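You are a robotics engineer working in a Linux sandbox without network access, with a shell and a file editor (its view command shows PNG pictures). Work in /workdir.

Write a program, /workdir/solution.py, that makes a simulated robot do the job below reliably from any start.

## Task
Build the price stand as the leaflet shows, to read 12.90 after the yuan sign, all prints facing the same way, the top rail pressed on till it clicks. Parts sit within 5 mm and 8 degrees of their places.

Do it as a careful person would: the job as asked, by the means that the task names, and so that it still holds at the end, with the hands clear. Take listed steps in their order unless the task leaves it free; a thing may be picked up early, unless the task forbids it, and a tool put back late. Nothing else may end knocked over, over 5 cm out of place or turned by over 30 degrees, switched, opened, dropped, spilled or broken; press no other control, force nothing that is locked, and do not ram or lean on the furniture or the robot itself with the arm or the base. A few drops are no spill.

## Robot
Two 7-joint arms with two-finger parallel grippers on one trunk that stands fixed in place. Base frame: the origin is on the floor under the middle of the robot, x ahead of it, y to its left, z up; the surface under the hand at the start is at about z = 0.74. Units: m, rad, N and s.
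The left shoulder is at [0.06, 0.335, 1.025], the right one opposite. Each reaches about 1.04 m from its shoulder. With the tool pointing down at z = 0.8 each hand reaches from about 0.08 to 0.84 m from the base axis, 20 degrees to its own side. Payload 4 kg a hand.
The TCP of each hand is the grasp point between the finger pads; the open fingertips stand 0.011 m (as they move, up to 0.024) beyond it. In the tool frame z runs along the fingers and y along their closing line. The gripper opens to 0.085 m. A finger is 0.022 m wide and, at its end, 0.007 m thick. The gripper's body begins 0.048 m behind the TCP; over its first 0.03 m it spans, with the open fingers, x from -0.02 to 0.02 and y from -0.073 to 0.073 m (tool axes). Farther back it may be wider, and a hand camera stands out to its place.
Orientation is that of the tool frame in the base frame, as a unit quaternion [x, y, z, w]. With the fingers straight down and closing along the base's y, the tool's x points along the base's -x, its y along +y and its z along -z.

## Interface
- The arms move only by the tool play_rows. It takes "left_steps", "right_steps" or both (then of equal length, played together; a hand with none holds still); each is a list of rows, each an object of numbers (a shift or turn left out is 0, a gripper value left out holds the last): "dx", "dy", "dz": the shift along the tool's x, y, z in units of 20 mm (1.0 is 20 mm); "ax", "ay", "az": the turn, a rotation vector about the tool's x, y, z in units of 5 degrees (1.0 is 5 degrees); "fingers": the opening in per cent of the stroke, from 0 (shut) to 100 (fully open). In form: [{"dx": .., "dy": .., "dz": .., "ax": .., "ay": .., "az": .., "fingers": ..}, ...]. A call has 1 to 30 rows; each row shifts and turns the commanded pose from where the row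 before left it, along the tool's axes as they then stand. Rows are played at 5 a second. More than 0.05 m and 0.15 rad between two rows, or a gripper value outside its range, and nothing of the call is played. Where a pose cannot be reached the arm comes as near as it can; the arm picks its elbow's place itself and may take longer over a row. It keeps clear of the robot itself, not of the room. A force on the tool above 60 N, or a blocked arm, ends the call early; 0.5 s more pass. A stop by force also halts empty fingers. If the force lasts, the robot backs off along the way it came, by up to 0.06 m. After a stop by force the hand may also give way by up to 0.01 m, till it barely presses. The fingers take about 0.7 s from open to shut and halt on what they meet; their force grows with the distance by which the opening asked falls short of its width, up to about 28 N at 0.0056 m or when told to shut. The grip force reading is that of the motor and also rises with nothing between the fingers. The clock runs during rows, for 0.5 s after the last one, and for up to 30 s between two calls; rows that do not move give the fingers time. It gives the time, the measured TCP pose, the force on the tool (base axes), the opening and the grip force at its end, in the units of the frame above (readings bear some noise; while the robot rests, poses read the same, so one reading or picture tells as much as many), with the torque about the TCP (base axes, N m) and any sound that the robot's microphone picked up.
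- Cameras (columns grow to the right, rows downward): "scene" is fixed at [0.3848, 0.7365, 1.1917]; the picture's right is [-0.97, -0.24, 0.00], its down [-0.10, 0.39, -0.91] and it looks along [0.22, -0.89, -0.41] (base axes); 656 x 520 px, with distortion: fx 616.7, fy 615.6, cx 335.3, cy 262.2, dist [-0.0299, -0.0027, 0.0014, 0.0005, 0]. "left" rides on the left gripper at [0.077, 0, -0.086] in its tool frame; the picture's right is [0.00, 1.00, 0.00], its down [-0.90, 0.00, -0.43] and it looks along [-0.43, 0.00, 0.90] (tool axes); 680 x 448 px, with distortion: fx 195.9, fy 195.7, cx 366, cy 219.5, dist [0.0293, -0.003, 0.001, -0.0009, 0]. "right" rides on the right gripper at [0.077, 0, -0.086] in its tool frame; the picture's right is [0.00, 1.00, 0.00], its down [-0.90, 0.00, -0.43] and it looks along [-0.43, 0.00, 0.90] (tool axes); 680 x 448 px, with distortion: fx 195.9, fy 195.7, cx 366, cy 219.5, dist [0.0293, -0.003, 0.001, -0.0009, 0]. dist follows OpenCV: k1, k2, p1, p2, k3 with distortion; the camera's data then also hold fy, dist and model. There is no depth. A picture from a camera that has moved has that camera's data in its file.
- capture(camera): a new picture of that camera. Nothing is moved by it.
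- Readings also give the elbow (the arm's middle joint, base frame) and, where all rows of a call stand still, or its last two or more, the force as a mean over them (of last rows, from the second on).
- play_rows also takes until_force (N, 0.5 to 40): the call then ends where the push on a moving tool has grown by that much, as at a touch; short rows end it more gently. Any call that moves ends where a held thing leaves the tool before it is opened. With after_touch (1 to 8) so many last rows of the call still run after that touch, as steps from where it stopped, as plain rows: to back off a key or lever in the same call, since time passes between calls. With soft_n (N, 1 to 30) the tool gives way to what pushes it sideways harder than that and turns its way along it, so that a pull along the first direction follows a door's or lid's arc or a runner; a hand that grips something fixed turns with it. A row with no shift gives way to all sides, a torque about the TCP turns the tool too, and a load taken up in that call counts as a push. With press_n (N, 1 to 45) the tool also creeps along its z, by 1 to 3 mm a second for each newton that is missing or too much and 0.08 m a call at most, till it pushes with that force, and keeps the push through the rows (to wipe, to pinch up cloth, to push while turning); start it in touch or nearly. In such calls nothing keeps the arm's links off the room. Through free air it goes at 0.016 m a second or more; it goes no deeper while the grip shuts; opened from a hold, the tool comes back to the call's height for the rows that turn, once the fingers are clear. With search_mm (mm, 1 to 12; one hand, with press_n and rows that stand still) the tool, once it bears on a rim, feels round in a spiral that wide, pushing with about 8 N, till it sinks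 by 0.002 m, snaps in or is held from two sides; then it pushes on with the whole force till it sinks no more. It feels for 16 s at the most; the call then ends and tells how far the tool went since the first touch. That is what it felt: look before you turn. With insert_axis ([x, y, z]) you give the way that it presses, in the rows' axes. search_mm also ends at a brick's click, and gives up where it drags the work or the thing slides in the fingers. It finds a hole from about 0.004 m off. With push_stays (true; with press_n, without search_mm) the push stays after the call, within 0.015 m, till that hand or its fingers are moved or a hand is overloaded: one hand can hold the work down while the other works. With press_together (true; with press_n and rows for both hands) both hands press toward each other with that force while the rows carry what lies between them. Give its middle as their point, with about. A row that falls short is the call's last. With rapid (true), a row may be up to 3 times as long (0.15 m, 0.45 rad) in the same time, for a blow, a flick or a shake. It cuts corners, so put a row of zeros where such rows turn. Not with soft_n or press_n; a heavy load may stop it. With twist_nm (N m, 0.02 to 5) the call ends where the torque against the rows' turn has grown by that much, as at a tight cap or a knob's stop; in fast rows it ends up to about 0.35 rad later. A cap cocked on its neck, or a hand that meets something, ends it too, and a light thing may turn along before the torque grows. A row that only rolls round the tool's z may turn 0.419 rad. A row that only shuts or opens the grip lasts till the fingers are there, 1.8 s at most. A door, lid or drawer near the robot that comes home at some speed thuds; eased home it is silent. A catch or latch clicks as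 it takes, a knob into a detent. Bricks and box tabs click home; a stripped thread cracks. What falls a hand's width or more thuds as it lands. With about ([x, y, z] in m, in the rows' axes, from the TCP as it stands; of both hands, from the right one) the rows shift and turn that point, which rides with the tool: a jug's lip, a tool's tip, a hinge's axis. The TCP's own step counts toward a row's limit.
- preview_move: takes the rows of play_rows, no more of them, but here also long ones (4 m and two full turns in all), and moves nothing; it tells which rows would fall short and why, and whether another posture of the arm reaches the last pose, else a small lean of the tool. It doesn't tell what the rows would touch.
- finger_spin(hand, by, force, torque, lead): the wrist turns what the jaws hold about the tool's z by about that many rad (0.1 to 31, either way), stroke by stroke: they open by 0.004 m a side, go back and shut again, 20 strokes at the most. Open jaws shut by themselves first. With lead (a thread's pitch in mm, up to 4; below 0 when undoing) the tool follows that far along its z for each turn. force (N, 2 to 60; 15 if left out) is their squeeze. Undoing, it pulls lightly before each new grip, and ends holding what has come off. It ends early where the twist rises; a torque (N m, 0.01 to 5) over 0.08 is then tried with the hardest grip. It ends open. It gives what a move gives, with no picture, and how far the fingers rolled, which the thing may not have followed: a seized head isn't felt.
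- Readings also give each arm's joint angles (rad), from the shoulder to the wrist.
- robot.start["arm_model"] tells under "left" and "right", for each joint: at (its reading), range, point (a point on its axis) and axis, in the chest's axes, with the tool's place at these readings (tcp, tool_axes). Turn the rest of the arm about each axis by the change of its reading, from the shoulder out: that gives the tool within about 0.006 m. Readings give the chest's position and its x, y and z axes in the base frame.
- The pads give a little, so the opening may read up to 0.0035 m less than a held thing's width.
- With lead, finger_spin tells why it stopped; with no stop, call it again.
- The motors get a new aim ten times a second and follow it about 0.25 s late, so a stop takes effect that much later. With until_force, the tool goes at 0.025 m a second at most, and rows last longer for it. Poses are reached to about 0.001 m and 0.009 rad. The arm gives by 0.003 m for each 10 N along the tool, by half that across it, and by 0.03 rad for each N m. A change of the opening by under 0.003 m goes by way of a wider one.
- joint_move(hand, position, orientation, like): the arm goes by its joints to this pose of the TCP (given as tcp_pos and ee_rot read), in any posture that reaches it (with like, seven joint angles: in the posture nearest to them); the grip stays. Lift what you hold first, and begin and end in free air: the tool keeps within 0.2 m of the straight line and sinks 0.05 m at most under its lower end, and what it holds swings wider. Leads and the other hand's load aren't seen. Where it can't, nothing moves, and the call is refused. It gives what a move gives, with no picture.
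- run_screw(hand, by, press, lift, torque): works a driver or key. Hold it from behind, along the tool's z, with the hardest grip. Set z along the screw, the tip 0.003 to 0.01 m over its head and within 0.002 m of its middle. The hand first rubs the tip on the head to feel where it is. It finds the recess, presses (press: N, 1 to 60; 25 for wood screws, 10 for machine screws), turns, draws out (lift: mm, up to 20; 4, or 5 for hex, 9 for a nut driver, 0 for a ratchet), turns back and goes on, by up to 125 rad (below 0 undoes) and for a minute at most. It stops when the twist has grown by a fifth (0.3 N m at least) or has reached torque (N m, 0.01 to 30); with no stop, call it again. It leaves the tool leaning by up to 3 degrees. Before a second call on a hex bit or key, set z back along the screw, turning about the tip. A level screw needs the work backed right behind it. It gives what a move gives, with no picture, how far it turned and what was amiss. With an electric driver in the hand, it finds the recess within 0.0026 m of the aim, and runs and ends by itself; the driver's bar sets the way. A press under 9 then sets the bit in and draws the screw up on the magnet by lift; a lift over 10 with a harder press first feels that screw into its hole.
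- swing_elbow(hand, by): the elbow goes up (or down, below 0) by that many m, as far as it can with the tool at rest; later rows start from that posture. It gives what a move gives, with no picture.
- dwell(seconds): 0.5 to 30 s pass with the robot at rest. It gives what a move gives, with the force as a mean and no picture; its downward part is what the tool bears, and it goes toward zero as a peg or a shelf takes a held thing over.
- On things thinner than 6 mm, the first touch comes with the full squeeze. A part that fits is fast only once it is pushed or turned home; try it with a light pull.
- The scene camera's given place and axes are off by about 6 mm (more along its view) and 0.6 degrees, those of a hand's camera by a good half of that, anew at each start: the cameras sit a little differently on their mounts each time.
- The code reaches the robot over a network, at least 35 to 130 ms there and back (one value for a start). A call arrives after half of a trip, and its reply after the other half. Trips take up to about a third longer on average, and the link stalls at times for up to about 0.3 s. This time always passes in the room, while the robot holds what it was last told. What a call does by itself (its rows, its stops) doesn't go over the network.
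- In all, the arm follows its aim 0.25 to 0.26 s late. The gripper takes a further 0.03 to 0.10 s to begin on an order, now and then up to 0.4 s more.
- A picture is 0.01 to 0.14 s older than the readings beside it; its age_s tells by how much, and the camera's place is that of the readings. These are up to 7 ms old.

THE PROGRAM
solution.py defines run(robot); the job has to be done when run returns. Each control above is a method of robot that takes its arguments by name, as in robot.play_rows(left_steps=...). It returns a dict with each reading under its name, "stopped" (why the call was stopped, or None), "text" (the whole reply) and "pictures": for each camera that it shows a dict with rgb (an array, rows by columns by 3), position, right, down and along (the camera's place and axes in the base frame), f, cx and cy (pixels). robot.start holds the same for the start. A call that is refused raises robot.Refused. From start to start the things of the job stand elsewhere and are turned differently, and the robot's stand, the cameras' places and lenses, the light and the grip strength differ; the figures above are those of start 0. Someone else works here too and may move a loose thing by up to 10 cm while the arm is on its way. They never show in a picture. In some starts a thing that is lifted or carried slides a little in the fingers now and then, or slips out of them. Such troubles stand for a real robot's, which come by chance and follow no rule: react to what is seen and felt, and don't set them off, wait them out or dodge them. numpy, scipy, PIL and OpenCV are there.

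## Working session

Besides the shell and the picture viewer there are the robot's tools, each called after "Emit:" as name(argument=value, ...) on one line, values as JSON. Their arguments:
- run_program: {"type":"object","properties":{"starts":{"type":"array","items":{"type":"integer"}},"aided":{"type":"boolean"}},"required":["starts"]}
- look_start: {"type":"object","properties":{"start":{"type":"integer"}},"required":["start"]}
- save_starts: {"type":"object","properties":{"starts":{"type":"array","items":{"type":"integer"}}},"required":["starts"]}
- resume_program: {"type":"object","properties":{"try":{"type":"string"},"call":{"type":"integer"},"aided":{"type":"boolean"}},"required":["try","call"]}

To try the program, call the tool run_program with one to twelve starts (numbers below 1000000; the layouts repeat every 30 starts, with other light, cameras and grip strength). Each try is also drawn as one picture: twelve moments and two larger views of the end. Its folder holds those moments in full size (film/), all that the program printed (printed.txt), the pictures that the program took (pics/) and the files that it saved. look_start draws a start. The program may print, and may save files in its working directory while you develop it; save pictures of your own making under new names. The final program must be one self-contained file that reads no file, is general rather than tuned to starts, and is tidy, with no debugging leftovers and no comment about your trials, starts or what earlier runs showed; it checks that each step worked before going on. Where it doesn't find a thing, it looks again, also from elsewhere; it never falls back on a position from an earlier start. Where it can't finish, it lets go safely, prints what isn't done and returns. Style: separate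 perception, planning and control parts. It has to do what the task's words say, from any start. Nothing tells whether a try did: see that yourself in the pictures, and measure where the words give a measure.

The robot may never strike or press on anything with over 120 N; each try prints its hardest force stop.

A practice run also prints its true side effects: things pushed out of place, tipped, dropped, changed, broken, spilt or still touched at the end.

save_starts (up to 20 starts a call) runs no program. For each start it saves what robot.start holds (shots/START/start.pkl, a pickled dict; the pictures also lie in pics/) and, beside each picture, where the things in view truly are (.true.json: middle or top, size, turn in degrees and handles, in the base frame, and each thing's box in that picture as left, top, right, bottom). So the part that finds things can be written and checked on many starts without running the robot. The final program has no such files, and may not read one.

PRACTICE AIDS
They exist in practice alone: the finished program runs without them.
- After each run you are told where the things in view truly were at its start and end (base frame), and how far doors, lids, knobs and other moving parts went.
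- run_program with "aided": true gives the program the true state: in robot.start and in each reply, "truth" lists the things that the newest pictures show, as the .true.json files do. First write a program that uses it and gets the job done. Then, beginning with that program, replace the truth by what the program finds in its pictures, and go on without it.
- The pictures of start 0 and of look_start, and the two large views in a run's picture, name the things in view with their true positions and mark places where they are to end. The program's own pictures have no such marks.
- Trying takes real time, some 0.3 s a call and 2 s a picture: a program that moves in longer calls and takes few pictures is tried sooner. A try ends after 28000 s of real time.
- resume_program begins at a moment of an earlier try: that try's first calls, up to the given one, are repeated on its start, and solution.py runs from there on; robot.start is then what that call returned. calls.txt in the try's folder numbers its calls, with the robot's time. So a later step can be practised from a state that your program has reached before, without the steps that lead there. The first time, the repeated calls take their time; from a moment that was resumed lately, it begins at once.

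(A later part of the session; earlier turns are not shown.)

```bash
cd /workdir && cat src/3_perception*
```

```text
# ======================================================================================
# Perception
#
# A part is first found roughly by its colour in several views. Its outline is then fitted
# to the edges in the pictures, and its print tells which way round it is.
# ======================================================================================

HUES = {"red": (0, 1), "yellow": (1, 2), "vivid": (0, 2)}  # the stronger and weaker channel
ALIKE = {"red": ("red", "vivid"), "yellow": ("yellow", "vivid"), "vivid": tuple(HUES)}
RESTS = (EYE, FACE_UP, turn("y", 90))
FLOORS = (TABLE, RACK, TABLE + 18 * MM)  # on which a part may come to lie
TABLE_AREA = (0.22, 0.95, -0.55, 0.45)
SURE = 0.35  # the support from which a fit is believed


def slack(x, y, z, round_x, round_y, round_z):
    """How unsure a pose is along (mm) and round (degrees) its own axes."""
    return np.r_[np.array([x, y, z]) * MM, np.radians([round_x, round_y, round_z])]


STANDING = slack(10, 10, 0.5, 1, 0.3, 5)
LOOSE = slack(10, 10, 10, 10, 10, 10)
ERROR_SLACK = {"arm": slack(1.5, 1.5, 1, 0.01, 0.01, 0.1), "camera": slack(3, 3, 3, 0.4, 0.4, 0.4)}


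def level(rgb, look):
    """A measure that grows evenly with the share of a pixel that has the look."""
    if look in HUES:
        return 0.45 * rgb[..., HUES[look][0]] - rgb[..., HUES[look][1]]
    return np.minimum(rgb[..., 0], rgb[..., 1] + 0.1) if look == "light" else -rgb.mean(-1)


def strength(rgb, look):
    """The same measure, freed from how well the spot is lit."""
    if look in HUES:
        strong, weak = (rgb[..., channel] for channel in HUES[look])
        return 3 * (strong - weak) / (strong + weak + 0.15)
    return 2 * np.log(abs(level(rgb, look)) + 0.3) * (1 if look == "light" else -1)


def sample(image, pixels):
    """The image's values at an array of pixel places with two leading axes."""
    return cv2.remap(image, pixels.astype(np.float32), None, cv2.INTER_LINEAR)


@dataclass
class Hand:
    side: str
    pose: np.ndarray
    opening: float
    load: str = None
    grip: Grip = None


class Scene:
    """What is known: where the parts and hands are, and what else stands on the table."""

    def __init__(self):
        self.poses = {}
        self.seated = []
        self.fixtures = {}
        self.hands = {}
        self.errors = {(side, what): EYE for side in SIDE for what in ("arm", "camera")}

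    def bodies(self, but=(), changed=None):
        """The body, pose and look of the parts and fixtures."""
        poses = self.poses | (changed or {})
        parts = [(KINDS[n].body, pose, KINDS[n].look) for n, pose in poses.items() if n not in but]
        return parts + [(*fixture, None) for n, fixture in self.fixtures.items() if n not in but]

    def seat(self, name):
        """Where a part is to end."""
        if name == "foot":
            return self.poses[name]
        taker, place = SEATS[name]
        return (self.poses[taker] if taker in self.seated else self.seat(taker)) @ place

    def move(self, name, pose):
        """Sets a part's pose; what is seated on it goes along."""
        for other in self.seated:
            if other in SEATS and SEATS[other][0] == name:
                self.move(other, pose @ inv(self.poses[name]) @ self.poses[other])
        self.poses[name] = pose


class View:
    """One picture of a hand's camera, with the hands as they stood."""

    def __init__(self, side, picture, hands, scene):
        self.side, self.scene = side, scene
        self.readings = hands
        self.focal = float(picture["f"]), float(picture.get("fy", picture["f"]))
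        self.centre = float(picture["cx"]), float(picture["cy"])
        self.dist = [float(value) for value in picture.get("dist", np.zeros(5))]
        self.size = picture["rgb"].shape[1::-1]
        rgb = picture["rgb"].astype(np.float32)
        self.rgb = rgb / self._table_colour(rgb)
        self._evidence = {}

    @staticmethod
    def _table_colour(rgb):
        pixels = rgb[: len(rgb) // 2 : 3, ::3].reshape(-1, 3)
        pale = pixels[np.ptp(pixels, axis=1) < 0.3 * pixels.max(1)]
        return np.percentile(pale if len(pale) else pixels, 80, axis=0).astype(np.float32) + 1

    @property
    def hands(self):
        errors = self.scene.errors
        return [(body, errors[s, "arm"] @ pose, "dark") for s, (body, pose) in self.readings.items()]

    @property
    def pose(self):
        errors, tool = self.scene.errors, self.readings[self.side][1]
        return errors[self.side, "arm"] @ tool @ MOUNT @ errors[self.side, "camera"]

    def project(self, points, border=2):
        """The pixels of points, their depths, and whether they are in the picture."""
        pose = self.pose
        local = pose[:3, :3].T @ points.reshape(-1, 3).T - (pose[:3, 3] @ pose[:3, :3])[:, None]
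        x, y, depth = local.astype(np.float32).reshape(3, *points.shape[:-1])
        x, y = x / np.maximum(depth, MM), y / np.maximum(depth, MM)
        (k1, k2, p1, p2, _), (width, height) = self.dist, self.size
        r2 = np.minimum(x * x + y * y, 6)
        gain = 1 + r2 * (k1 + r2 * k2) + 2 * p1 * y + 2 * p2 * x
        u = (x * gain + p2 * r2) * self.focal[0] + self.centre[0]
        v = (y * gain + p1 * r2) * self.focal[1] + self.centre[1]
        inside = (u > border) & (v > border) & (u < width - border) & (v < height - border)
        return np.stack([u, v], -1), depth, inside & (depth > 0.01) & (r2 < 6)

    def evidence(self, look):
        """For each pixel, how surely (0 to 1) it has the look."""
        if look not in self._evidence:
            if look == "light":
                value = level(self.rgb, look)
                ground = cv2.morphologyEx(value, cv2.MORPH_OPEN, np.ones((61, 61), np.uint8))
                value = (value / np.maximum(ground, 0.95) - 1.05) / 0.15
            elif look == "dark":
                value = (0.62 - self.rgb.max(-1)) / 0.14
            else:
                value = (strength(self.rgb, look) - 0.35) / 0.4
            value = np.clip(value, 0, 1)
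            if look in ("yellow", "vivid"):
                value = cv2.morphologyEx(value, cv2.MORPH_CLOSE, np.ones((5, 5), np.uint8))
            self._evidence[look] = cv2.GaussianBlur(cv2.dilate(value, None), (0, 0), 1)
        return self._evidence[look]

    def screen(self, look, bodies):
        """For each pixel, the depth behind which known things hide or mimic the look."""
        limit = np.full(self.size[::-1], 9.0, np.float32)
        patches = []
        for body, pose, own_look in bodies + self.hands:
            lens_outside = (body.planes_at(pose) @ self.pose[:, 3] > 0).any(1)
            for lattice in carry(pose, body.lattices[lens_outside]) if own_look else ():
                pixels, depth, inside = self.project(lattice, border=-150)
                if inside.sum() > 2:
                    mimic = own_look in ALIKE.get(look, (look,))
                    patches.append((0.0 if mimic else float(depth[inside].max()), pixels[inside]))
        for depth, pixels in sorted(patches, key=lambda patch: -patch[0]):
            cv2.fillConvexPoly(limit, cv2.convexHull(pixels.round().astype(np.int32)), depth)
        return cv2.erode(limit, np.ones((5, 5), np.uint8))


class ColourField:
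    """How well the views agree that something with a look is at a point."""

    def __init__(self, look, views, bodies):
        self.layers = [(view, view.evidence(look), view.screen(look, bodies)) for view in views]

    def __call__(self, points):
        total = seen = 0.0
        for view, evidence, screen in self.layers:
            pixels, depth, inside = view.project(points)
            inside &= depth < sample(screen, pixels)
            total, seen = total + inside * sample(evidence, pixels), seen + inside
        return total / np.maximum(seen + 0.1, 1.6)


def probes(kind, rest, rng, count=56):
    """A part laid on the origin, points that then show its look, and points in free air."""
    body = kind.body
    corners = carry(rest, body.corners.reshape(-1, 3))
    low, high = corners.min(0), corners.max(0)
    laid = shift(*-(low + high)[:2] / 2, -low[2]) @ rest
    half = (high - low) / 2 + [14 * MM, 14 * MM, 0]
    points = rng.uniform(-half * [1, 1, 0], half * [1, 1, 2], (10000, 3))
    if kind.look == "light":
        points[:, 2] = (high - low)[2] - 0.5 * MM
    away = body.distance(carry(inv(laid), points))
    beside = np.isinf(first_hit(body.planes_at(laid), 10 * Z, points - 10 * Z))
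    air = beside & (away > 4 * MM) & (away < 14 * MM)
    return laid, points[away < 0][:count], points[air][:count]


def search(kind, views, bodies, area, count, fallen=False):
    """The likeliest rough poses of a part within an area (x0, x1, y0, y1)."""
    rng = np.random.default_rng(0)
    field = ColourField(kind.look, views, bodies)
    found = []
    for rest in RESTS if fallen else RESTS[:1]:
        laid, solid, air = probes(kind, rest, rng)
        points = np.r_[solid, air]

        def rate(states):
            turns = Rotation.from_euler("xyz", states[:, 3:]).as_matrix()
            values = field(points @ turns.transpose(0, 2, 1) + states[:, None, :3])
            inside, outside = np.hsplit(values, [len(solid)])
            return (inside**2).mean(1) - (outside**6).mean(1) - 0.3 * norm(states[:, 3:5], axis=1)

        states = seed_states(field, solid, area, FLOORS if fallen else kind.floors, rng)
        size = norm(solid[:, :2], axis=1).max()
        steps = slack(10, 10, 3 * fallen, 8 * fallen, 8 * fallen, 0.55 / max(size, 0.02))
        states, scores = climb(rate, states, steps, size, 3 * count + 12, rng)
        for state, score in zip(states, scores):
            pose = frame(Rotation.from_euler("xyz", state[3:]).as_matrix(), state[:3])
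            found.append((score, pose @ laid))
    found.sort(key=lambda pair: -pair[0])
    poses = np.array([pose for score, pose in found if score > 0.1]).reshape(-1, 4, 4)
    return list(poses[apart(footprints(kind.body, poses), 0.015, count)])


def footprints(body, poses):
    """For poses of a body, numbers that are alike where it fills about the same room."""
    axes = poses[:, :3, :3] * (body.high - body.low) / 2
    extents = axes @ axes.transpose(0, 2, 1) / body.radius / 2
    return np.c_[(poses @ shift(*body.middle))[:, :3, 3], extents.reshape(-1, 9)]


def seed_states(field, solid, area, floors, rng, tries=60000, count=2000):
    """Random places and headings that put some point of the part on its colour."""
    anchors = solid[rng.integers(len(solid), size=tries)]
    spots = np.c_[rng.uniform(area[::2], area[1::2], (tries, 2)), rng.choice(floors, tries)]
    values = field((spots + anchors * Z).reshape(-1, 100, 3)).ravel() ** 4 + 1e-9
    picks = rng.choice(tries, count, p=values / values.sum())
    angles = np.c_[np.zeros((count, 2)), rng.uniform(-np.pi, np.pi, count)]
    places = spots[picks] - Rotation.from_rotvec(angles).apply(anchors[picks] * (X + Y))
    return np.c_[places, angles]


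def climb(rate, states, steps, size, count, rng, brood=24):
    """Improves the best few states that lie apart by ever smaller random steps."""
    states = states[np.argsort(-rate(states))]
    turns = size / 3 * np.c_[np.cos(2 * states[:, 5]), np.sin(2 * states[:, 5])]
    states = states[apart(np.c_[states[:, :2], turns], 0.015, count)]
    for scale in np.geomspace(1, 0.12, 12):
        moves = rng.normal(size=(len(states), brood, 6)) * steps * scale
        moves[:, 0] = 0
        trials = states[:, None] + moves
        trials[..., 2] = np.maximum(trials[..., 2], TABLE)
        scores = rate(trials.reshape(-1, 6)).reshape(len(states), brood)
        states = trials[np.arange(len(states)), scores.argmax(1)]
    return states, scores.max(1)


def apart(points, distance, count):
    """The numbers of the first points that keep a distance from each other."""
    free, kept = np.ones(len(points), bool), []
    while free.any() and len(kept) < count:
        kept.append(free.argmax())
        free &= norm(points - points[kept[-1]], axis=1) > distance
    return kept


def outline(view, kind, pose, others):
    """Visible edge points of a part, their directions, their outward normals, and whether
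    the part is sure to have more of its look there than what lies beside it."""
    body, eye, axes = kind.body, view.pose[:3, 3], pose[:3, :3].T
    points, along = carry(pose, body.points), body.along @ axes
    one, two = body.one @ axes, body.two @ axes
    shown = [dot(face, points - eye) < 0 for face in (one, two)]
    top = [seen & (face[:, 2] > 0.7) for seen, face in zip(shown, (one, two))]
    bright = (top[0] != top[1]) & (kind.look == "light")
    outward = np.where(np.where(bright, top[0], shown[0])[:, None], two, one)
    out = unit(np.cross(along, points - eye))
    out *= np.sign(dot(out, outward))[:, None]
    points = points + kind.bevel * (out - one - two) * (shown[0] != shown[1])[:, None]
    keep = np.flatnonzero(((shown[0] != shown[1]) | bright) & view.project(points)[2])
    if len(keep):
        sight = points[keep] - eye
        step = out[keep] * norm(sight, axis=1, keepdims=True) / view.focal[0]
        planes, beside = body.planes_at(pose), sight + kind.bevel * out[keep]
        hits = [first_hit(planes, eye, beside + k * step) for k in (0.5, 2.5)]
        clear = np.isinf(hits).all(0) | bright[keep]
        for planes, look in in_the_way(others + view.hands, eye, sight):
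            limit = np.inf if look in ALIKE.get(kind.look, (kind.look,)) else 1.0
            clear &= first_hit(planes, eye, sight - 1.5 * step) >= 1.0
            clear &= first_hit(planes, eye, sight + 2.5 * step) >= limit
        keep = keep[clear]
    return points[keep], along[keep], out[keep], bright[keep] | (kind.look != "light")


def in_the_way(bodies, eye, sight):
    """The planes and the look of those bodies near which some line of sight passes."""
    middles = np.array([pose[:3, :3] @ body.middle + pose[:3, 3] for body, pose, _ in bodies]) - eye
    misses = dot(middles, middles) - np.maximum(middles @ unit(sight).T, 0).max(1) ** 2
    near = [entry for entry, miss in zip(bodies, misses) if miss < (entry[0].radius + 5 * MM) ** 2]
    return [(body.planes_at(pose), look) for body, pose, look in near]


def match_edges(view, kind, pose, others, reach):
    """Looks for the outline's edges within reach pixels. Gives the points, their normals in
    pixels per metre, the offsets in pixels (nan where there is no edge) and their weights."""
    points, along, out, sure = outline(view, kind, pose, others)
    pixels, _, inside = view.project(points, border=reach + 4)
    if not inside.any():
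        return np.empty((0, 3)), np.empty((0, 3)), np.empty(0), np.empty(0)
    points, along, out, sure, pixels = (a[inside] for a in (points, along, out, sure, pixels))
    tangent, across = ((view.project(points + 3e-4 * a)[0] - pixels) / 3e-4 for a in (along, out))
    weights = np.minimum(norm(tangent, axis=1) * 2.5 * MM / 3, 1)
    tangent = unit(tangent)
    normal = tangent[:, ::-1] * [1, -1]
    normal *= np.sign(dot(normal, across))[:, None]
    steps = np.arange(-reach - 2.5, reach + 2.6, 0.5)
    line = pixels[:, None] + steps[:, None] * normal[:, None]
    rgb = sum(sample(view.rgb, line + k * tangent[:, None]) for k in (-0.7, 0, 0.7)) / 3
    values = strength(rgb, kind.look)
    drops, places = values[:, 3:-7] - values[:, 7:-3], steps[5:-5]
    rated = np.where(sure[:, None], drops, abs(drops)) * np.exp(-0.35 * (places / reach) ** 2)
    drop = drops[np.arange(len(drops)), rated.argmax(1)]
    peak = offsets = places[rated.argmax(1)]
    slopes = np.maximum(-np.diff(level(rgb, kind.look)) * np.sign(drop)[:, None], 0) + 1e-6
    for _ in range(3):
        window = slopes * np.exp(-0.5 * ((steps[1:] - 0.25 - offsets[:, None]) / 1.2) ** 2)
        offsets = window @ (steps[1:] - 0.25) / window.sum(1)
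    least = 0.2 if kind.look in HUES else 0.08
    good = (np.where(sure, drop, abs(drop)) > least) & (abs(offsets - peak) < 1.3)
    return points, out * dot(normal, across)[:, None], np.where(good, offsets, np.nan), weights


def leverage(pose, points, normals):
    """How the offsets change as a pose shifts and turns in its own axes."""
    local = normals @ pose[:3, :3]
    return np.c_[local, np.cross(carry(inv(pose), points), local)]


def fit(scene, views, guesses, reaches, calibrate=False):
    """Fits parts, given as name: (pose, slack), to the views; with calibrate, the cameras'
    mounts too. Gives the parts' poses."""
    unknown = dict(guesses)
    if calibrate:
        unknown |= {key: (EYE, ERROR_SLACK[key[1]]) for key in scene.errors}
    now = {name: scene.errors.get(name, pose) for name, (pose, _) in unknown.items()}
    block = {name: slice(6 * k, 6 * k + 6) for k, name in enumerate(unknown)}
    prior = np.concatenate([loose for _, loose in unknown.values()]) ** -2
    for reach in reaches:
        poses, rows = {name: now[name] for name in guesses}, []
        for name, view in itertools.product(guesses, views):
            others = scene.bodies(but=[name], changed=poses)
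            points, normals, offsets, weights = match_edges(view, KINDS[name], now[name], others, reach)
            slope = np.zeros((len(points), len(prior)))
            slope[:, block[name]] = leverage(now[name], points, normals)
            if calibrate:
                slope[:, block[view.side, "arm"]] = -leverage(EYE, points, normals)
                slope[:, block[view.side, "camera"]] = -leverage(view.pose, points, normals)
            rows.append(np.c_[slope, offsets, weights][np.isfinite(offsets)])
        rows = np.concatenate(rows)
        slope, offsets, weights = rows[:, :-2], rows[:, -2], rows[:, -1]
        drift = np.concatenate([untwist(inv(unknown[name][0]) @ now[name]) for name in unknown])
        step = np.zeros(len(prior))
        for scale in (0.6, 0.3, 0.2, 0.2):
            trust = slope.T * weights / (1 + ((offsets - slope @ step) / (scale * reach)) ** 2)
            step = np.linalg.solve(trust @ slope + np.diag(prior), trust @ offsets - prior * drift)
        now = {name: now[name] @ twist(step[block[name]]) for name in unknown}
        scene.errors |= {key: now[key] for key in scene.errors if calibrate}
    return {name: now[name] for name in guesses}


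def support(scene, views, name, pose, coarse=1):
    """The share of a part's visible outline that lies on edges in the views."""
    hit, total, others = 0.0, 8.0, scene.bodies(but=[name])
    for view in views:
        _, _, offsets, weights = match_edges(view, KINDS[name], pose, others, 2 * coarse)
        hit += weights @ np.exp(-0.5 * np.nan_to_num(offsets / (0.7 * coarse), nan=9) ** 2)
        total += weights.sum()
    return hit / total


def is_there(scene, views, name, pose):
    """Whether enough of a part's outline is seen; the sides of light parts show faintly."""
    return support(scene, views, name, pose) > (0.4 if KINDS[name].look == "light" else 0.55)


def print_match(scene, views, kind, pose, but):
    """How much better a part's prints explain the views than blank faces would; each
    well-seen view adds about 1 if they are there and about -1 if not."""
    total = 0.0
    for view, mark in itertools.product(views, kind.prints):
        points, eye = carry(pose, mark.points), view.pose[:3, 3]
        facing = -dot(unit(points.mean(0) - eye), pose[:3, :3] @ mark.normal)
        pixels, _, seen = view.project(points)
        if facing < 0.2 or not seen.any():
            continue
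        for planes, _ in in_the_way(scene.bodies(but=[but]) + view.hands, eye, points - eye):
            seen &= first_hit(planes, eye, points - eye) > 1
        if seen.mean() > 0.4:
            values = strength(sample(view.rgb, pixels[None, seen])[0], mark.look)
            ink = mark.ink[seen] - mark.ink[seen].mean()
            if ink.std() > 0.3 * mark.ink.std() and ink @ values > 0:
                likeness = np.corrcoef(ink, values)[0, 1]
                depth = min(ink @ values / (ink @ ink), 1)
                total += 3 * facing * seen.mean() * likeness**2 * depth
            total -= 0.4 * facing * seen.mean()
    return total


def ranked_fits(scene, views, name, guesses, loose, coarse=1):
    """The poses to which some guesses lead, each with its support, the best first."""
    reaches = coarse * np.array([6, 4, 2.5, 2])
    poses = [fit(scene, views, {name: (guess, loose)}, reaches)[name] for guess in guesses]
    rated = [(pose, support(scene, views, name, pose, coarse)) for pose in poses]
    return sorted(rated, key=lambda pair: -pair[1])


def best_fit(scene, views, name, guesses, loose):
    return next(iter(ranked_fits(scene, views, name, guesses, loose)), (None, 0.0))


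def right_way_round(scene, views, name, pose, loose, upright=False):
    """Of a pose and its half turns, the one that the outline and the print speak for, and
    its lead over the next."""
    kind, rated = KINDS[name], []
    for flip in turned_over(kind.body)[: 2 if upright else 4]:
        if not any(np.allclose(flip, seen @ twin) for _, _, seen in rated for twin in kind.twins):
            turned, share = best_fit(scene, views, name, [pose @ flip], loose)
            rated.append((10 * share + print_match(scene, views, kind, turned, name), turned, flip))
    rated.sort(key=lambda entry: -entry[0])
    return rated[0][1], rated[0][0] - rated[1][0] if len(rated) > 1 else np.inf


def is_upright(pose):
    return pose[2, 2] > 0.99


def resting_slack(name, pose):
    if name == "foot":
        return slack(10, 10, 0.5, 0.05, 0.05, 5)
    if name == "top rail" and is_upright(pose):
        return slack(10, 10, 2, 1, 1, 5)
    return STANDING if is_upright(pose) else slack(3, 3, 3, 3, 3, 3)


def read_tiles(scene, views):
    """Renames and turns the tiles after the figures on them. Says whether every other reading
    is clearly worse."""
    names, flips = list(TILES), turned_over(TILE.body)[:2]
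    poses = np.array([scene.poses[name] @ flips for name in names])
    scores = np.zeros((len(names), len(names), 2))
    for row, column, flip in np.ndindex(scores.shape):
        kind, pose = TILES[names[column]], poses[row, flip]
        scores[row, column, flip] = print_match(scene, views, kind, pose, names[row])
    rows, columns = linear_sum_assignment(-scores.max(2))
    chosen = scores[rows, columns]
    scene.poses |= zip([names[column] for column in columns], poses[rows, chosen.argmax(1)])
    losses = chosen.max(1)[:, None] - scores.max(2)[:, columns]
    return min(np.ptp(chosen, axis=1).min(), (losses + losses.T + np.eye(len(names))).min()) > 0.25


def take_stock(scene, views):
    """Finds all the parts in views of the whole table, and the cameras' errors with them.
    Gives the names of those that aren't surely found."""
    scene.poses, scene.fixtures = {}, {}
    groups = (["foot"], ["cassette"], list(TILES), ["star"], ["top rail"], ["name plate"], ["pole"])
    for names in groups:
        name, rough = names[0], "cassette" not in scene.poses
        kind, loose = KINDS[name], resting_slack(name, EYE)
        found = search(kind, views, scene.bodies(), stock_area(scene, name), len(names) + 4)
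        rated = ranked_fits(scene, views, name, found, loose, 2 if rough else 1)
        poses = np.array([pose for pose, _ in rated]).reshape(-1, 4, 4)
        scene.poses |= zip(names, poses[apart(poses[:, :3, 3], 0.03, len(names))])
        if names[-1] not in scene.poses:
            return [name for name in KINDS if name not in scene.poses]
        if rough or name in TILES:
            _refit_all(scene, views, (8, 5, 3) if rough else (3, 2))
        if name not in TILES:
            scene.poses[name], _ = right_way_round(scene, views, name, scene.poses[name], loose, True)
        _add_fixtures(scene)
    _refit_all(scene, views, (3, 2))
    unsure = [] if read_tiles(scene, views) else ["tiles' figures"]
    _add_fixtures(scene)
    return unsure + [name for name in KINDS if not is_there(scene, views, name, scene.poses[name])]


def stock_area(scene, name):
    """Where a part is to be looked for at first."""
    if name in TILES:
        x, y, _ = scene.poses["cassette"][:3, 3]
        return TABLE_AREA[0], x + 0.05, TABLE_AREA[2], y - 0.15
    if name in HOLDERS:
        rack, pose = scene.fixtures["right rack" if name == "star" else "left rack"]
        return np.sort(carry(pose, [rack.low, rack.high])[:, :2].T).ravel()
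    return TABLE_AREA


def stood(name, pose):
    """A pose set level and at the height at which the part stands at first."""
    if len(KINDS[name].floors) > 1:
        return pose
    return shift(*pose[:2, 3], KINDS[name].floors[0]) @ turn("z", heading(pose[:3, 0]))


def _add_fixtures(scene):
    if TILES.keys() <= scene.poses.keys():
        scene.fixtures |= bench_fixtures(scene.poses["cassette"], [scene.poses[n] for n in TILES])
    for name in HOLDERS.keys() & scene.poses.keys():
        scene.fixtures[f"holder of {name}"] = HOLDERS[name], scene.poses[name]


def _refit_all(scene, views, reaches):
    """Fits all the parts found so far, and the cameras."""
    _add_fixtures(scene)
    guesses = {n: (stood(n, pose), resting_slack(n, EYE)) for n, pose in scene.poses.items()}
    scene.poses |= fit(scene, views, guesses, reaches, calibrate=True)


def measure_load(scene, views, hand):
    """Finds how a held part now sits between the fingers. Gives the fit's support."""
    axes = abs(hand.grip.pose[:3, :3])
    loose = (slack(2, 0.3, 4, 0.7, 4, 1).reshape(2, 3) @ axes.T).ravel()
    down = -hand.pose[2, :3] * [1, 0, 1]
    slips = [shift(*down * depth * MM) for depth in (0, 7, 14, 21)]
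    swings = [about(15 * MM * Z, turn("y", angle)) for angle in (-30, -18, -8, 8, 18, 30)]
    best = None, 0.0
    for changes in (slips, swings):
        guesses = [hand.pose @ change @ inv(hand.grip.pose) for change in changes]
        best = max(best, best_fit(scene, views, hand.load, guesses, loose), key=lambda b: b[1])
        if best[1] > 0.6:
            break
    if best[1] > SURE:
        scene.poses[hand.load] = best[0]
        hand.grip = replace(hand.grip, pose=inv(best[0]) @ hand.pose)
    return best[1]


def seat_error(scene, name, pose):
    """How far (m) and by what angle (degrees) a part at this pose is off its seat."""
    middle = shift(*KINDS[name].body.middle)
    seats = [scene.seat(name) @ twin for twin in KINDS[name].twins]
    return min((gap(seat @ middle, pose @ middle) for seat in seats), key=lambda error: error[1])
```

```bash
cd /workdir && cat dev/fake.py dev/hooks.py dev/lib.py dev/build.sh dev/ed.py dev/t5.py
```

```text
# kinematic stand-in for the robot (no contacts, no pictures)
START=pickle.load(open('/workdir/shots/0/start.pkl','rb'))
class Chain:
    def __init__(s,m):
        s.at=np.array(m['at']); s.axis=unit(np.array(m['axis'])); s.point=np.array(m['point'])+[0,0,1.0247]; s.range=np.array(m['range'])
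        U,_,W=np.linalg.svd(np.array(m['tool_axes']).T); s.tool=frame(U@W,np.array(m['tcp'])+[0,0,1.0247])
    def fk(s,q):
        T=EYE; A=[];Pn=[]
        R=Rotation.from_rotvec(s.axis*(q-s.at)[:,None]).as_matrix()
        for k in range(7):
            A.append(T[:3,:3]@s.axis[k]); Pn.append(carry(T,s.point[k])); T=T@frame(R[k],s.point[k]-R[k]@s.point[k])
        T=T@s.tool; A=np.array(A);Pn=np.array(Pn)
        return T,np.r_[np.cross(A,T[:3,3]-Pn).T,A.T],Pn[3]
    def ik(s,q,goal,n=3,w=np.ones(7)):
        for _ in range(n):
            T,J,_=s.fk(q); e=np.r_[goal[:3,3]-T[:3,3],Rotation.from_matrix(goal[:3,:3]@T[:3,:3].T).as_rotvec()]
            Jw=J*w; q=np.clip(q+w*(Jw.T@np.linalg.solve(Jw@Jw.T+1e-5*np.eye(6),e)),*s.range.T)
        return q
class Fake:
    class Refused(Exception): pass
    def __init__(s):
        s.ch={h:Chain(START['arm_model'][h]) for h in SIDE}; s.q={h:s.ch[h].at.copy() for h in SIDE}; s.aim={h:s.ch[h].tool for h in SIDE}; s.w={h:.085 for h in SIDE}; s.t=0; s.min_elbow=0; s.held=lambda h:0; s.start=s.read()
    def read(s,text=''):
        r=dict(stopped=None,text=text,clock=s.t)
        for h in SIDE:
            T,_,e=s.ch[h].fk(s.q[h]); r|={h+'_tcp_pos':T[:3,3],h+'_ee_rot':Rotation.from_matrix(T[:3,:3]).as_quat(),h+'_gripper_width':s.w[h],h+'_joint angles':s.q[h].copy(),h+'_elbow':e.round(3),h+'_wrist_force':[0,0,0]}
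        return r
    def play_rows(s,left_steps=None,right_steps=None,**k):
        for h,rows in (('left',left_steps),('right',right_steps)):
            for r in rows or []:
                st=np.array([r.get(x,0) for x in ROW_KEYS])*ROW_UNITS; assert norm(st[:3])<=.05 and norm(st[3:])<=.15
                if st.any():
                    s.q[h]=s.ch[h].ik(s.q[h],s.aim[h]@twist(st/2),1); s.aim[h]=s.aim[h]@twist(st); s.q[h]=s.ch[h].ik(s.q[h],s.aim[h],2)
                    T,_,e=s.ch[h].fk(s.q[h]); s.min_elbow=min(s.min_elbow,e[1])
                    if gap(T,s.aim[h])[0]>.005 or gap(T,s.aim[h])[1]>2: s.aim[h]=T; return s.read(h+' hand out of reach')
                if 'fingers' in r: s.w[h]=r['fingers']*STROKE/100 or s.held(h)
                s.t+=.2
        s.t+=.6; return s.read()
    def joint_move(s,hand,position,orientation,like):
        s.aim[hand]=frame(Rotation.from_quat(orientation).as_matrix(),position); q=np.array(like,float)
        for _ in range(30): q=q+np.clip(s.ch[hand].ik(q,s.aim[hand],1)-q,-.2,.2)
        s.q[hand]=q; return s.read()
    def swing_elbow(s,hand,by):
        c=s.ch[hand]; z=c.fk(s.q[hand])[2][2]
        for _ in range(60):
            T,J,e=c.fk(s.q[hand]); n=np.linalg.svd(J)[2][-1]*.02
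            q=max((s.q[hand]+n,s.q[hand]-n),key=lambda q:c.fk(q)[2][2]); q=c.ik(q,s.aim[hand],1)
            if c.fk(q)[2][2]<=e[2] or e[2]>z+by: break
            s.q[hand]=q
        return s.read()
    def dwell(s,seconds): return s.read()


# ---------------- development logging (not in the final file) ----------------
import pickle, time, traceback, copy
np.set_printoptions(suppress=True, linewidth=200, precision=4)
_LOG = open('log.txt', 'w'); _SHOTS = []; _ST = {'d': 0, 'rig': None, 'truth': {}}
_TRUE = {'price stand foot':'foot','square pole':'pole','figure cassette':'cassette','yuan sign tile':'tile yuan','figure one tile':'tile 1','figure two tile':'tile 2','figure nine tile':'tile 9','figure nought tile':'tile 0','sale star':'star','name plate':'name plate','top rail':'top rail','figure five tile':'tile 5','figure seven tile':'tile 7'}
def _log(*a): print('%6.1f' % (_ST['rig'].readings['clock'] if _ST['rig'] else 0), '  ' * _ST['d'], *a, file=_LOG, flush=True)
def _p(p): return '(%.1f %.1f %.1f|%.1f %.1f %.1f)' % tuple(np.r_[p[:3, 3] * 1000, Rotation.from_matrix(p[:3, :3]).as_euler('xyz', degrees=True)])
def _s(a):
    if isinstance(a, np.ndarray): return _p(a) if a.shape == (4, 4) else str(a.round(3)) if a.size < 7 else 'arr'
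    if isinstance(a, Arm): return a.side
    if isinstance(a, Grasp): return 'grasp(%s w%.0f o%.0f %s)' % (a.side, a.grip.width * 1000, a.opening * 1000, _p(a.grip.pose))
    if isinstance(a, (float, np.floating)): return '%.3f' % a
    if isinstance(a, (str, int, bool, np.bool_)): return str(a)
    if isinstance(a, tuple): return ' '.join(map(_s, a))
    return ''
def _terr(n):
    t = _ST['truth'].get(n); sc = _ST['rig'].scene
    if t is None or n not in sc.poses: return ''
    return 'ERR %s %.1f' % (((carry(sc.poses[n], KINDS[n].body.middle) - t['centre']) * 1000).round(1), wrap(heading(sc.poses[n][:3, 0]) - t['yaw']))
def _wrap(cls, name):
    f = getattr(cls, name)
    def g(self, *a, **k):
        _log(name, getattr(self, 'side', ''), *map(_s, a)); _ST['d'] += 1
        try: return f(self, *a, **k)
        except Setback as e:
            if not hasattr(e, 'told'): e.told = 1; _log('SETBACK', e)
            raise
        finally: _ST['d'] -= 1
    setattr(cls, name, g)
for _n in 'find_again study take_hold set_down hand_over show insert tamp do_step survey stand_down'.split(): _wrap(Builder, _n)
for _n in 'close_on let_go reset'.split(): _wrap(Arm, _n)
_call = Rig.call
def _c(self, control, **k):
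    _ST['rig'] = self
    try: return _call(self, control, **k)
    finally:
        r = self.readings; extra = [l[:130] for l in r['text'].split('\n') if l and not l.startswith(('hardest', 'stops so', 'left_', 'right_', 'chest', 'clock')) and 'changed by as much' not in l and 'joints allow' not in l]
        side = k.get('hand') or ('left' if 'left_steps' in k else 'right'); o = {a: b for a, b in k.items() if a in ('press_n', 'until_force', 'search_mm')}
        if extra or o or control == 'swing_elbow': _log('.', control[:5], side, o, (self.arms[side].pose[:3, 3] * 1000).round(1), r[side + '_gripper_width'], r[side + '_wrist_force'], r[side + '_elbow'] if control == 'swing_elbow' else '', extra)
Rig.call = _c
_look = Rig.look
def _l(self, *arms):
    cap = self.robot.capture; got = []
    class R:
        def __getattr__(s, n): return getattr(rob, n)
        def capture(s, **k):
            r = cap(**k); got.append(r); return r
    rob = self.robot; self.robot = R()
    try: V = _look(self, *arms)
    finally: self.robot = rob
    _ST['truth'] = {}
    for v, r in zip(V, got):
        T = {_TRUE.get(t['name']): t for t in r.get('truth') or []}; _ST['truth'].update(T)
        pic = dict(r['pictures'][v.side]); v.index = len(_SHOTS)
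        _SHOTS.append(dict(side=v.side, picture=pic, hands={s: (self.arms[s].hand.opening, p) for s, (b, p) in v.readings.items()}, truth=T, poses=dict(self.scene.poses), errors=dict(self.scene.errors), seated=list(self.scene.seated), clock=self.readings['clock'], grips={s: (h.load, h.grip and (h.grip.pose, h.grip.width), h.pose) for s, h in self.scene.hands.items()}))
    return V
Rig.look = _l
_go = Arm.go
def _g(self, goal, opening=None):
    try: ok = _go(self, goal, opening)
    except Setback: _log('go FAILED', self.side, _p(goal), 'at', _p(self.pose), self.read('joint angles')); raise
    _log('go' if ok else 'NO WAY', self.side, (coordinates(goal) * [1000, 1000, 1000, 57.3, 57.3, 57.3]).round(), *(['j67', np.degrees(self.read('joint angles')[5:]).round(), 'plan', np.round(posture(self.side, goal), 2), 'elbow y', self.read('elbow')[1]] if ok else []))
    return ok
Arm.go = _g
_bf = best_fit; _last = []
def best_fit(scene, views, name, guesses, loose):
    r = _bf(scene, views, name, guesses, loose); _last[:] = [r]; return r
_cf = Builder.confirm
def _f(self, views, name, loose):
    old = self.scene.poses[name]
    try: _cf(self, views, name, loose)
    finally: _log('confirm', name, [v.index for v in views], 'sup %.2f' % _last[0][1], 'moved', _p(inv(old) @ _last[0][0]), _terr(name))
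Builder.confirm = _f
_ml = measure_load
def measure_load(scene, views, hand):
    old = hand.grip.pose; r = _ml(scene, views, hand)
    _log('load', hand.load, [v.index for v in views], 'sup %.2f' % r, 'slid', _p(old @ inv(hand.grip.pose)), _terr(hand.load), 'off seat', _p(inv(scene.seat(hand.load)) @ scene.poses[hand.load]) if len(views) > 1 else '')
    return r
_rw = right_way_round
def right_way_round(scene, views, name, pose, loose, upright=False):
    r = _rw(scene, views, name, pose, loose, upright); _log('way round', name, [v.index for v in views][-4:], _p(r[0]), 'lead %.1f' % r[1], 'sup %.2f' % support(scene, views, name, r[0])); return r
_ts = take_stock
def take_stock(scene, views):
    r = _ts(scene, views); _ST['truth'] = {n: t for s in _SHOTS for n, t in s['truth'].items()}
    _log('stock', r, *[_p(e) for e in scene.errors.values()])
    for n, p in scene.poses.items(): _log('   ', n, _p(p), '%.2f' % support(scene, views, n, p), _terr(n))
    return r
_fp = Builder.fit_part
def _q(self, name, attempt):
    r = _fp(self, name, attempt)
    if r: _log('SEATED', name, _s(seat_error(self.scene, name, self.scene.poses[name])), _terr(name))
    return r
Builder.fit_part = _q
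_run = run
def run(robot):
    try: _run(robot)
    except Exception: _log(traceback.format_exc()); print(traceback.format_exc()[-400:])
    finally: pickle.dump(_SHOTS, open('shots.pkl', 'wb'))
import glob,sys,pickle,time
sys.path.insert(0,'/workdir/dev')
for _f in sorted(glob.glob('/workdir/src/[1-9]_*.py')): exec(compile(open(_f).read(),_f,'exec'))
from show import sheet
np.set_printoptions(suppress=True,linewidth=200,precision=4)
TRUE={'price stand foot':'foot','square pole':'pole','figure cassette':'cassette','yuan sign tile':'tile yuan','figure one tile':'tile 1','figure two tile':'tile 2','figure nine tile':'tile 9','figure nought tile':'tile 0','sale star':'star','name plate':'name plate','top rail':'top rail','figure five tile':'tile 5','figure seven tile':'tile 7'}
def tpose(t): return shift(t['centre'][0],t['centre'][1],t['foot_top_z'][0])@turn('z',t['yaw'])
def camT(s):
    U,_,V=np.linalg.svd(np.c_[s['right'],s['down'],s['along']]); return frame(U@V,s['position'])
def mkview(s,scene,given=False):
    r=s['read']; hands={h:(hand_body(r[h+'_gripper_width']),frame(Rotation.from_quat(r[h+'_ee_rot']).as_matrix(),r[h+'_tcp_pos'])) for h in SIDE}
    if given: hands[s['cam']]=(hands[s['cam']][0],camT(s)@inv(MOUNT))
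    v=View(s['cam'],s,hands,scene); v.raw=s['rgb']; return v
def draw(v,poses,sc=2,edges=True,rows=448):
    im=cv2.resize(v.raw[:rows],None,fx=sc,fy=sc,interpolation=cv2.INTER_CUBIC)
    for n,p in poses.items():
        n=n.split('#')[0]
        P,N,o,w=match_edges(v,KINDS[n],p,v.scene.bodies(but=[n]),2)
        for q,e in zip(((v.project(P)[0]+.5)*sc-.5).round().astype(int),o): cv2.circle(im,tuple(map(int,q)),0 if sc<2 else 1,(0,255,0) if abs(e)<.8 else (255,0,255),-1)
    return im
def show6(p): return np.r_[p[:3,3]*1000,Rotation.from_matrix(p[:3,:3]).as_euler('xyz',degrees=True)].round(1)
def calibrated(run):
    import os
    S=pickle.load(open(f'/workdir/runs/015_start{run}/shots.pkl','rb'))
    T={TRUE[t['name']]:tpose(t) for s in S[:14] for t in s['truth'] if t['name'] in TRUE}
    scene=Scene(); V=[mkview(s,scene,True) for s in S if s['cam']!='scene']; scene.poses=dict(T); scene.fixtures=[(b,T[n],'grey') for n,b in HOLDERS.items()]
    f=f'/workdir/dev/cal{run}.pkl'
    if not os.path.exists(f):
        scene.poses|=fit(scene,V[:7 if run=='120' else 14],{n:(p,STANDING*(.02 if n not in ('foot','top rail') else 1)) for n,p in T.items() if n not in('pole','name plate','star')},(10,8,6,4,3,2,2),True)
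        pickle.dump((scene.errors,scene.poses),open(f,'wb'))
    scene.errors,scene.poses=pickle.load(open(f,'rb'))
    return S,scene,V
def ortho(v,M,plane,lim,res=.2,off=0.,bodies=()):
    a=np.arange(lim[0],lim[1],res);b=np.arange(lim[3],lim[2],-res);A,B=np.meshgrid(a,b);O=A*0+off
    P=np.stack({'xy':(A,B,O),'xz':(A,O,B),'yz':(O,A,B)}[plane],-1)/1000
    im=cv2.remap(v.raw,v.project(carry(M,P))[0].astype(np.float32),None,cv2.INTER_CUBIC)
    k={'xy':2,'xz':1,'yz':0}[plane]; e=carry(inv(M),v.pose[:3,3])*1000
    for body in bodies:
        q=body.points*1000; q=e+(q-e)*((off-e[k])/(q[:,k]-e[k]))[:,None]; q=np.delete(q,k,1)
        for x,y in q: cv2.circle(im,(int((x-lim[0])/res),int((lim[3]-y)/res)),1,(0,255,255),-1)
    return im
def shots(run):
    return pickle.load(open(sorted(glob.glob(f'/workdir/runs/*_start{run}/shots.pkl'))[-1],'rb'))
def hview(s,scene):
    v=View(s['side'],s['picture'],{h:(hand_body(o),p) for h,(o,p) in s['hands'].items()},scene); v.raw=s['picture']['rgb']; return v
def truths(S): return {n:tpose(t) for s in S for n,t in s['truth'].items() if n}
SURVEYS=[210,223,222,219,220,224,212,232,213,217,237,239]
#!/bin/sh
# dev/build.sh [final] [extra files]
cd /workdir
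if [ "$1" = final ]; then cat src/[1-6]_*.py > solution.py; else cat src/[1-6]_*.py dev/hooks.py "$@" > solution.py; fi
python3 -m py_compile solution.py && rm -rf __pycache__
G,P,V,L,C,J=['/workdir/src/%s.py'%n for n in '1_geometry 2_parts 3_perception 4_planning 5_control 6_job'.split()]
def sub(f,a,b):
    s=open(f).read(); assert s.count(a)==1,(f,s.count(a),a); open(f,'w').write(s.replace(a,b))
def between(f,a,b,new):
    s=open(f).read(); assert s.count(a)==1,(f,s.count(a),a); i=s.index(a); j=s.index(b,i+1) if b else len(s); open(f,'w').write(s[:i]+new+s[j:])
exec(open('/workdir/dev/lib.py').read())
def err(n,T,p):
    e=min((inv(T@tw)@p for tw in KINDS[n].twins),key=lambda e:gap(EYE,e)[1]); return show6(e)
for run in sys.argv[1:]:
  S=shots(run); T=truths(S)
  scene=Scene(); V=[hview(s,scene) for s in S[:10]]; t=time.time()
  r=take_stock(scene,V); o=[]
  for n,p in scene.poses.items():
      e=err(n,T[n],p); s=support(scene,V,n,p)
      if abs(e[:3]).max()>2 or abs(e[3:]).max()>2 or s<.6: o.append('\n    %s %s %.2f'%(n,e,s))
  print(run,r,round(time.time()-t,1),*o,flush=True)
  pickle.dump((scene.poses,scene.errors,scene.fixtures.keys() and 0),open(f'/tmp/stock{run}.pkl','wb'))
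```

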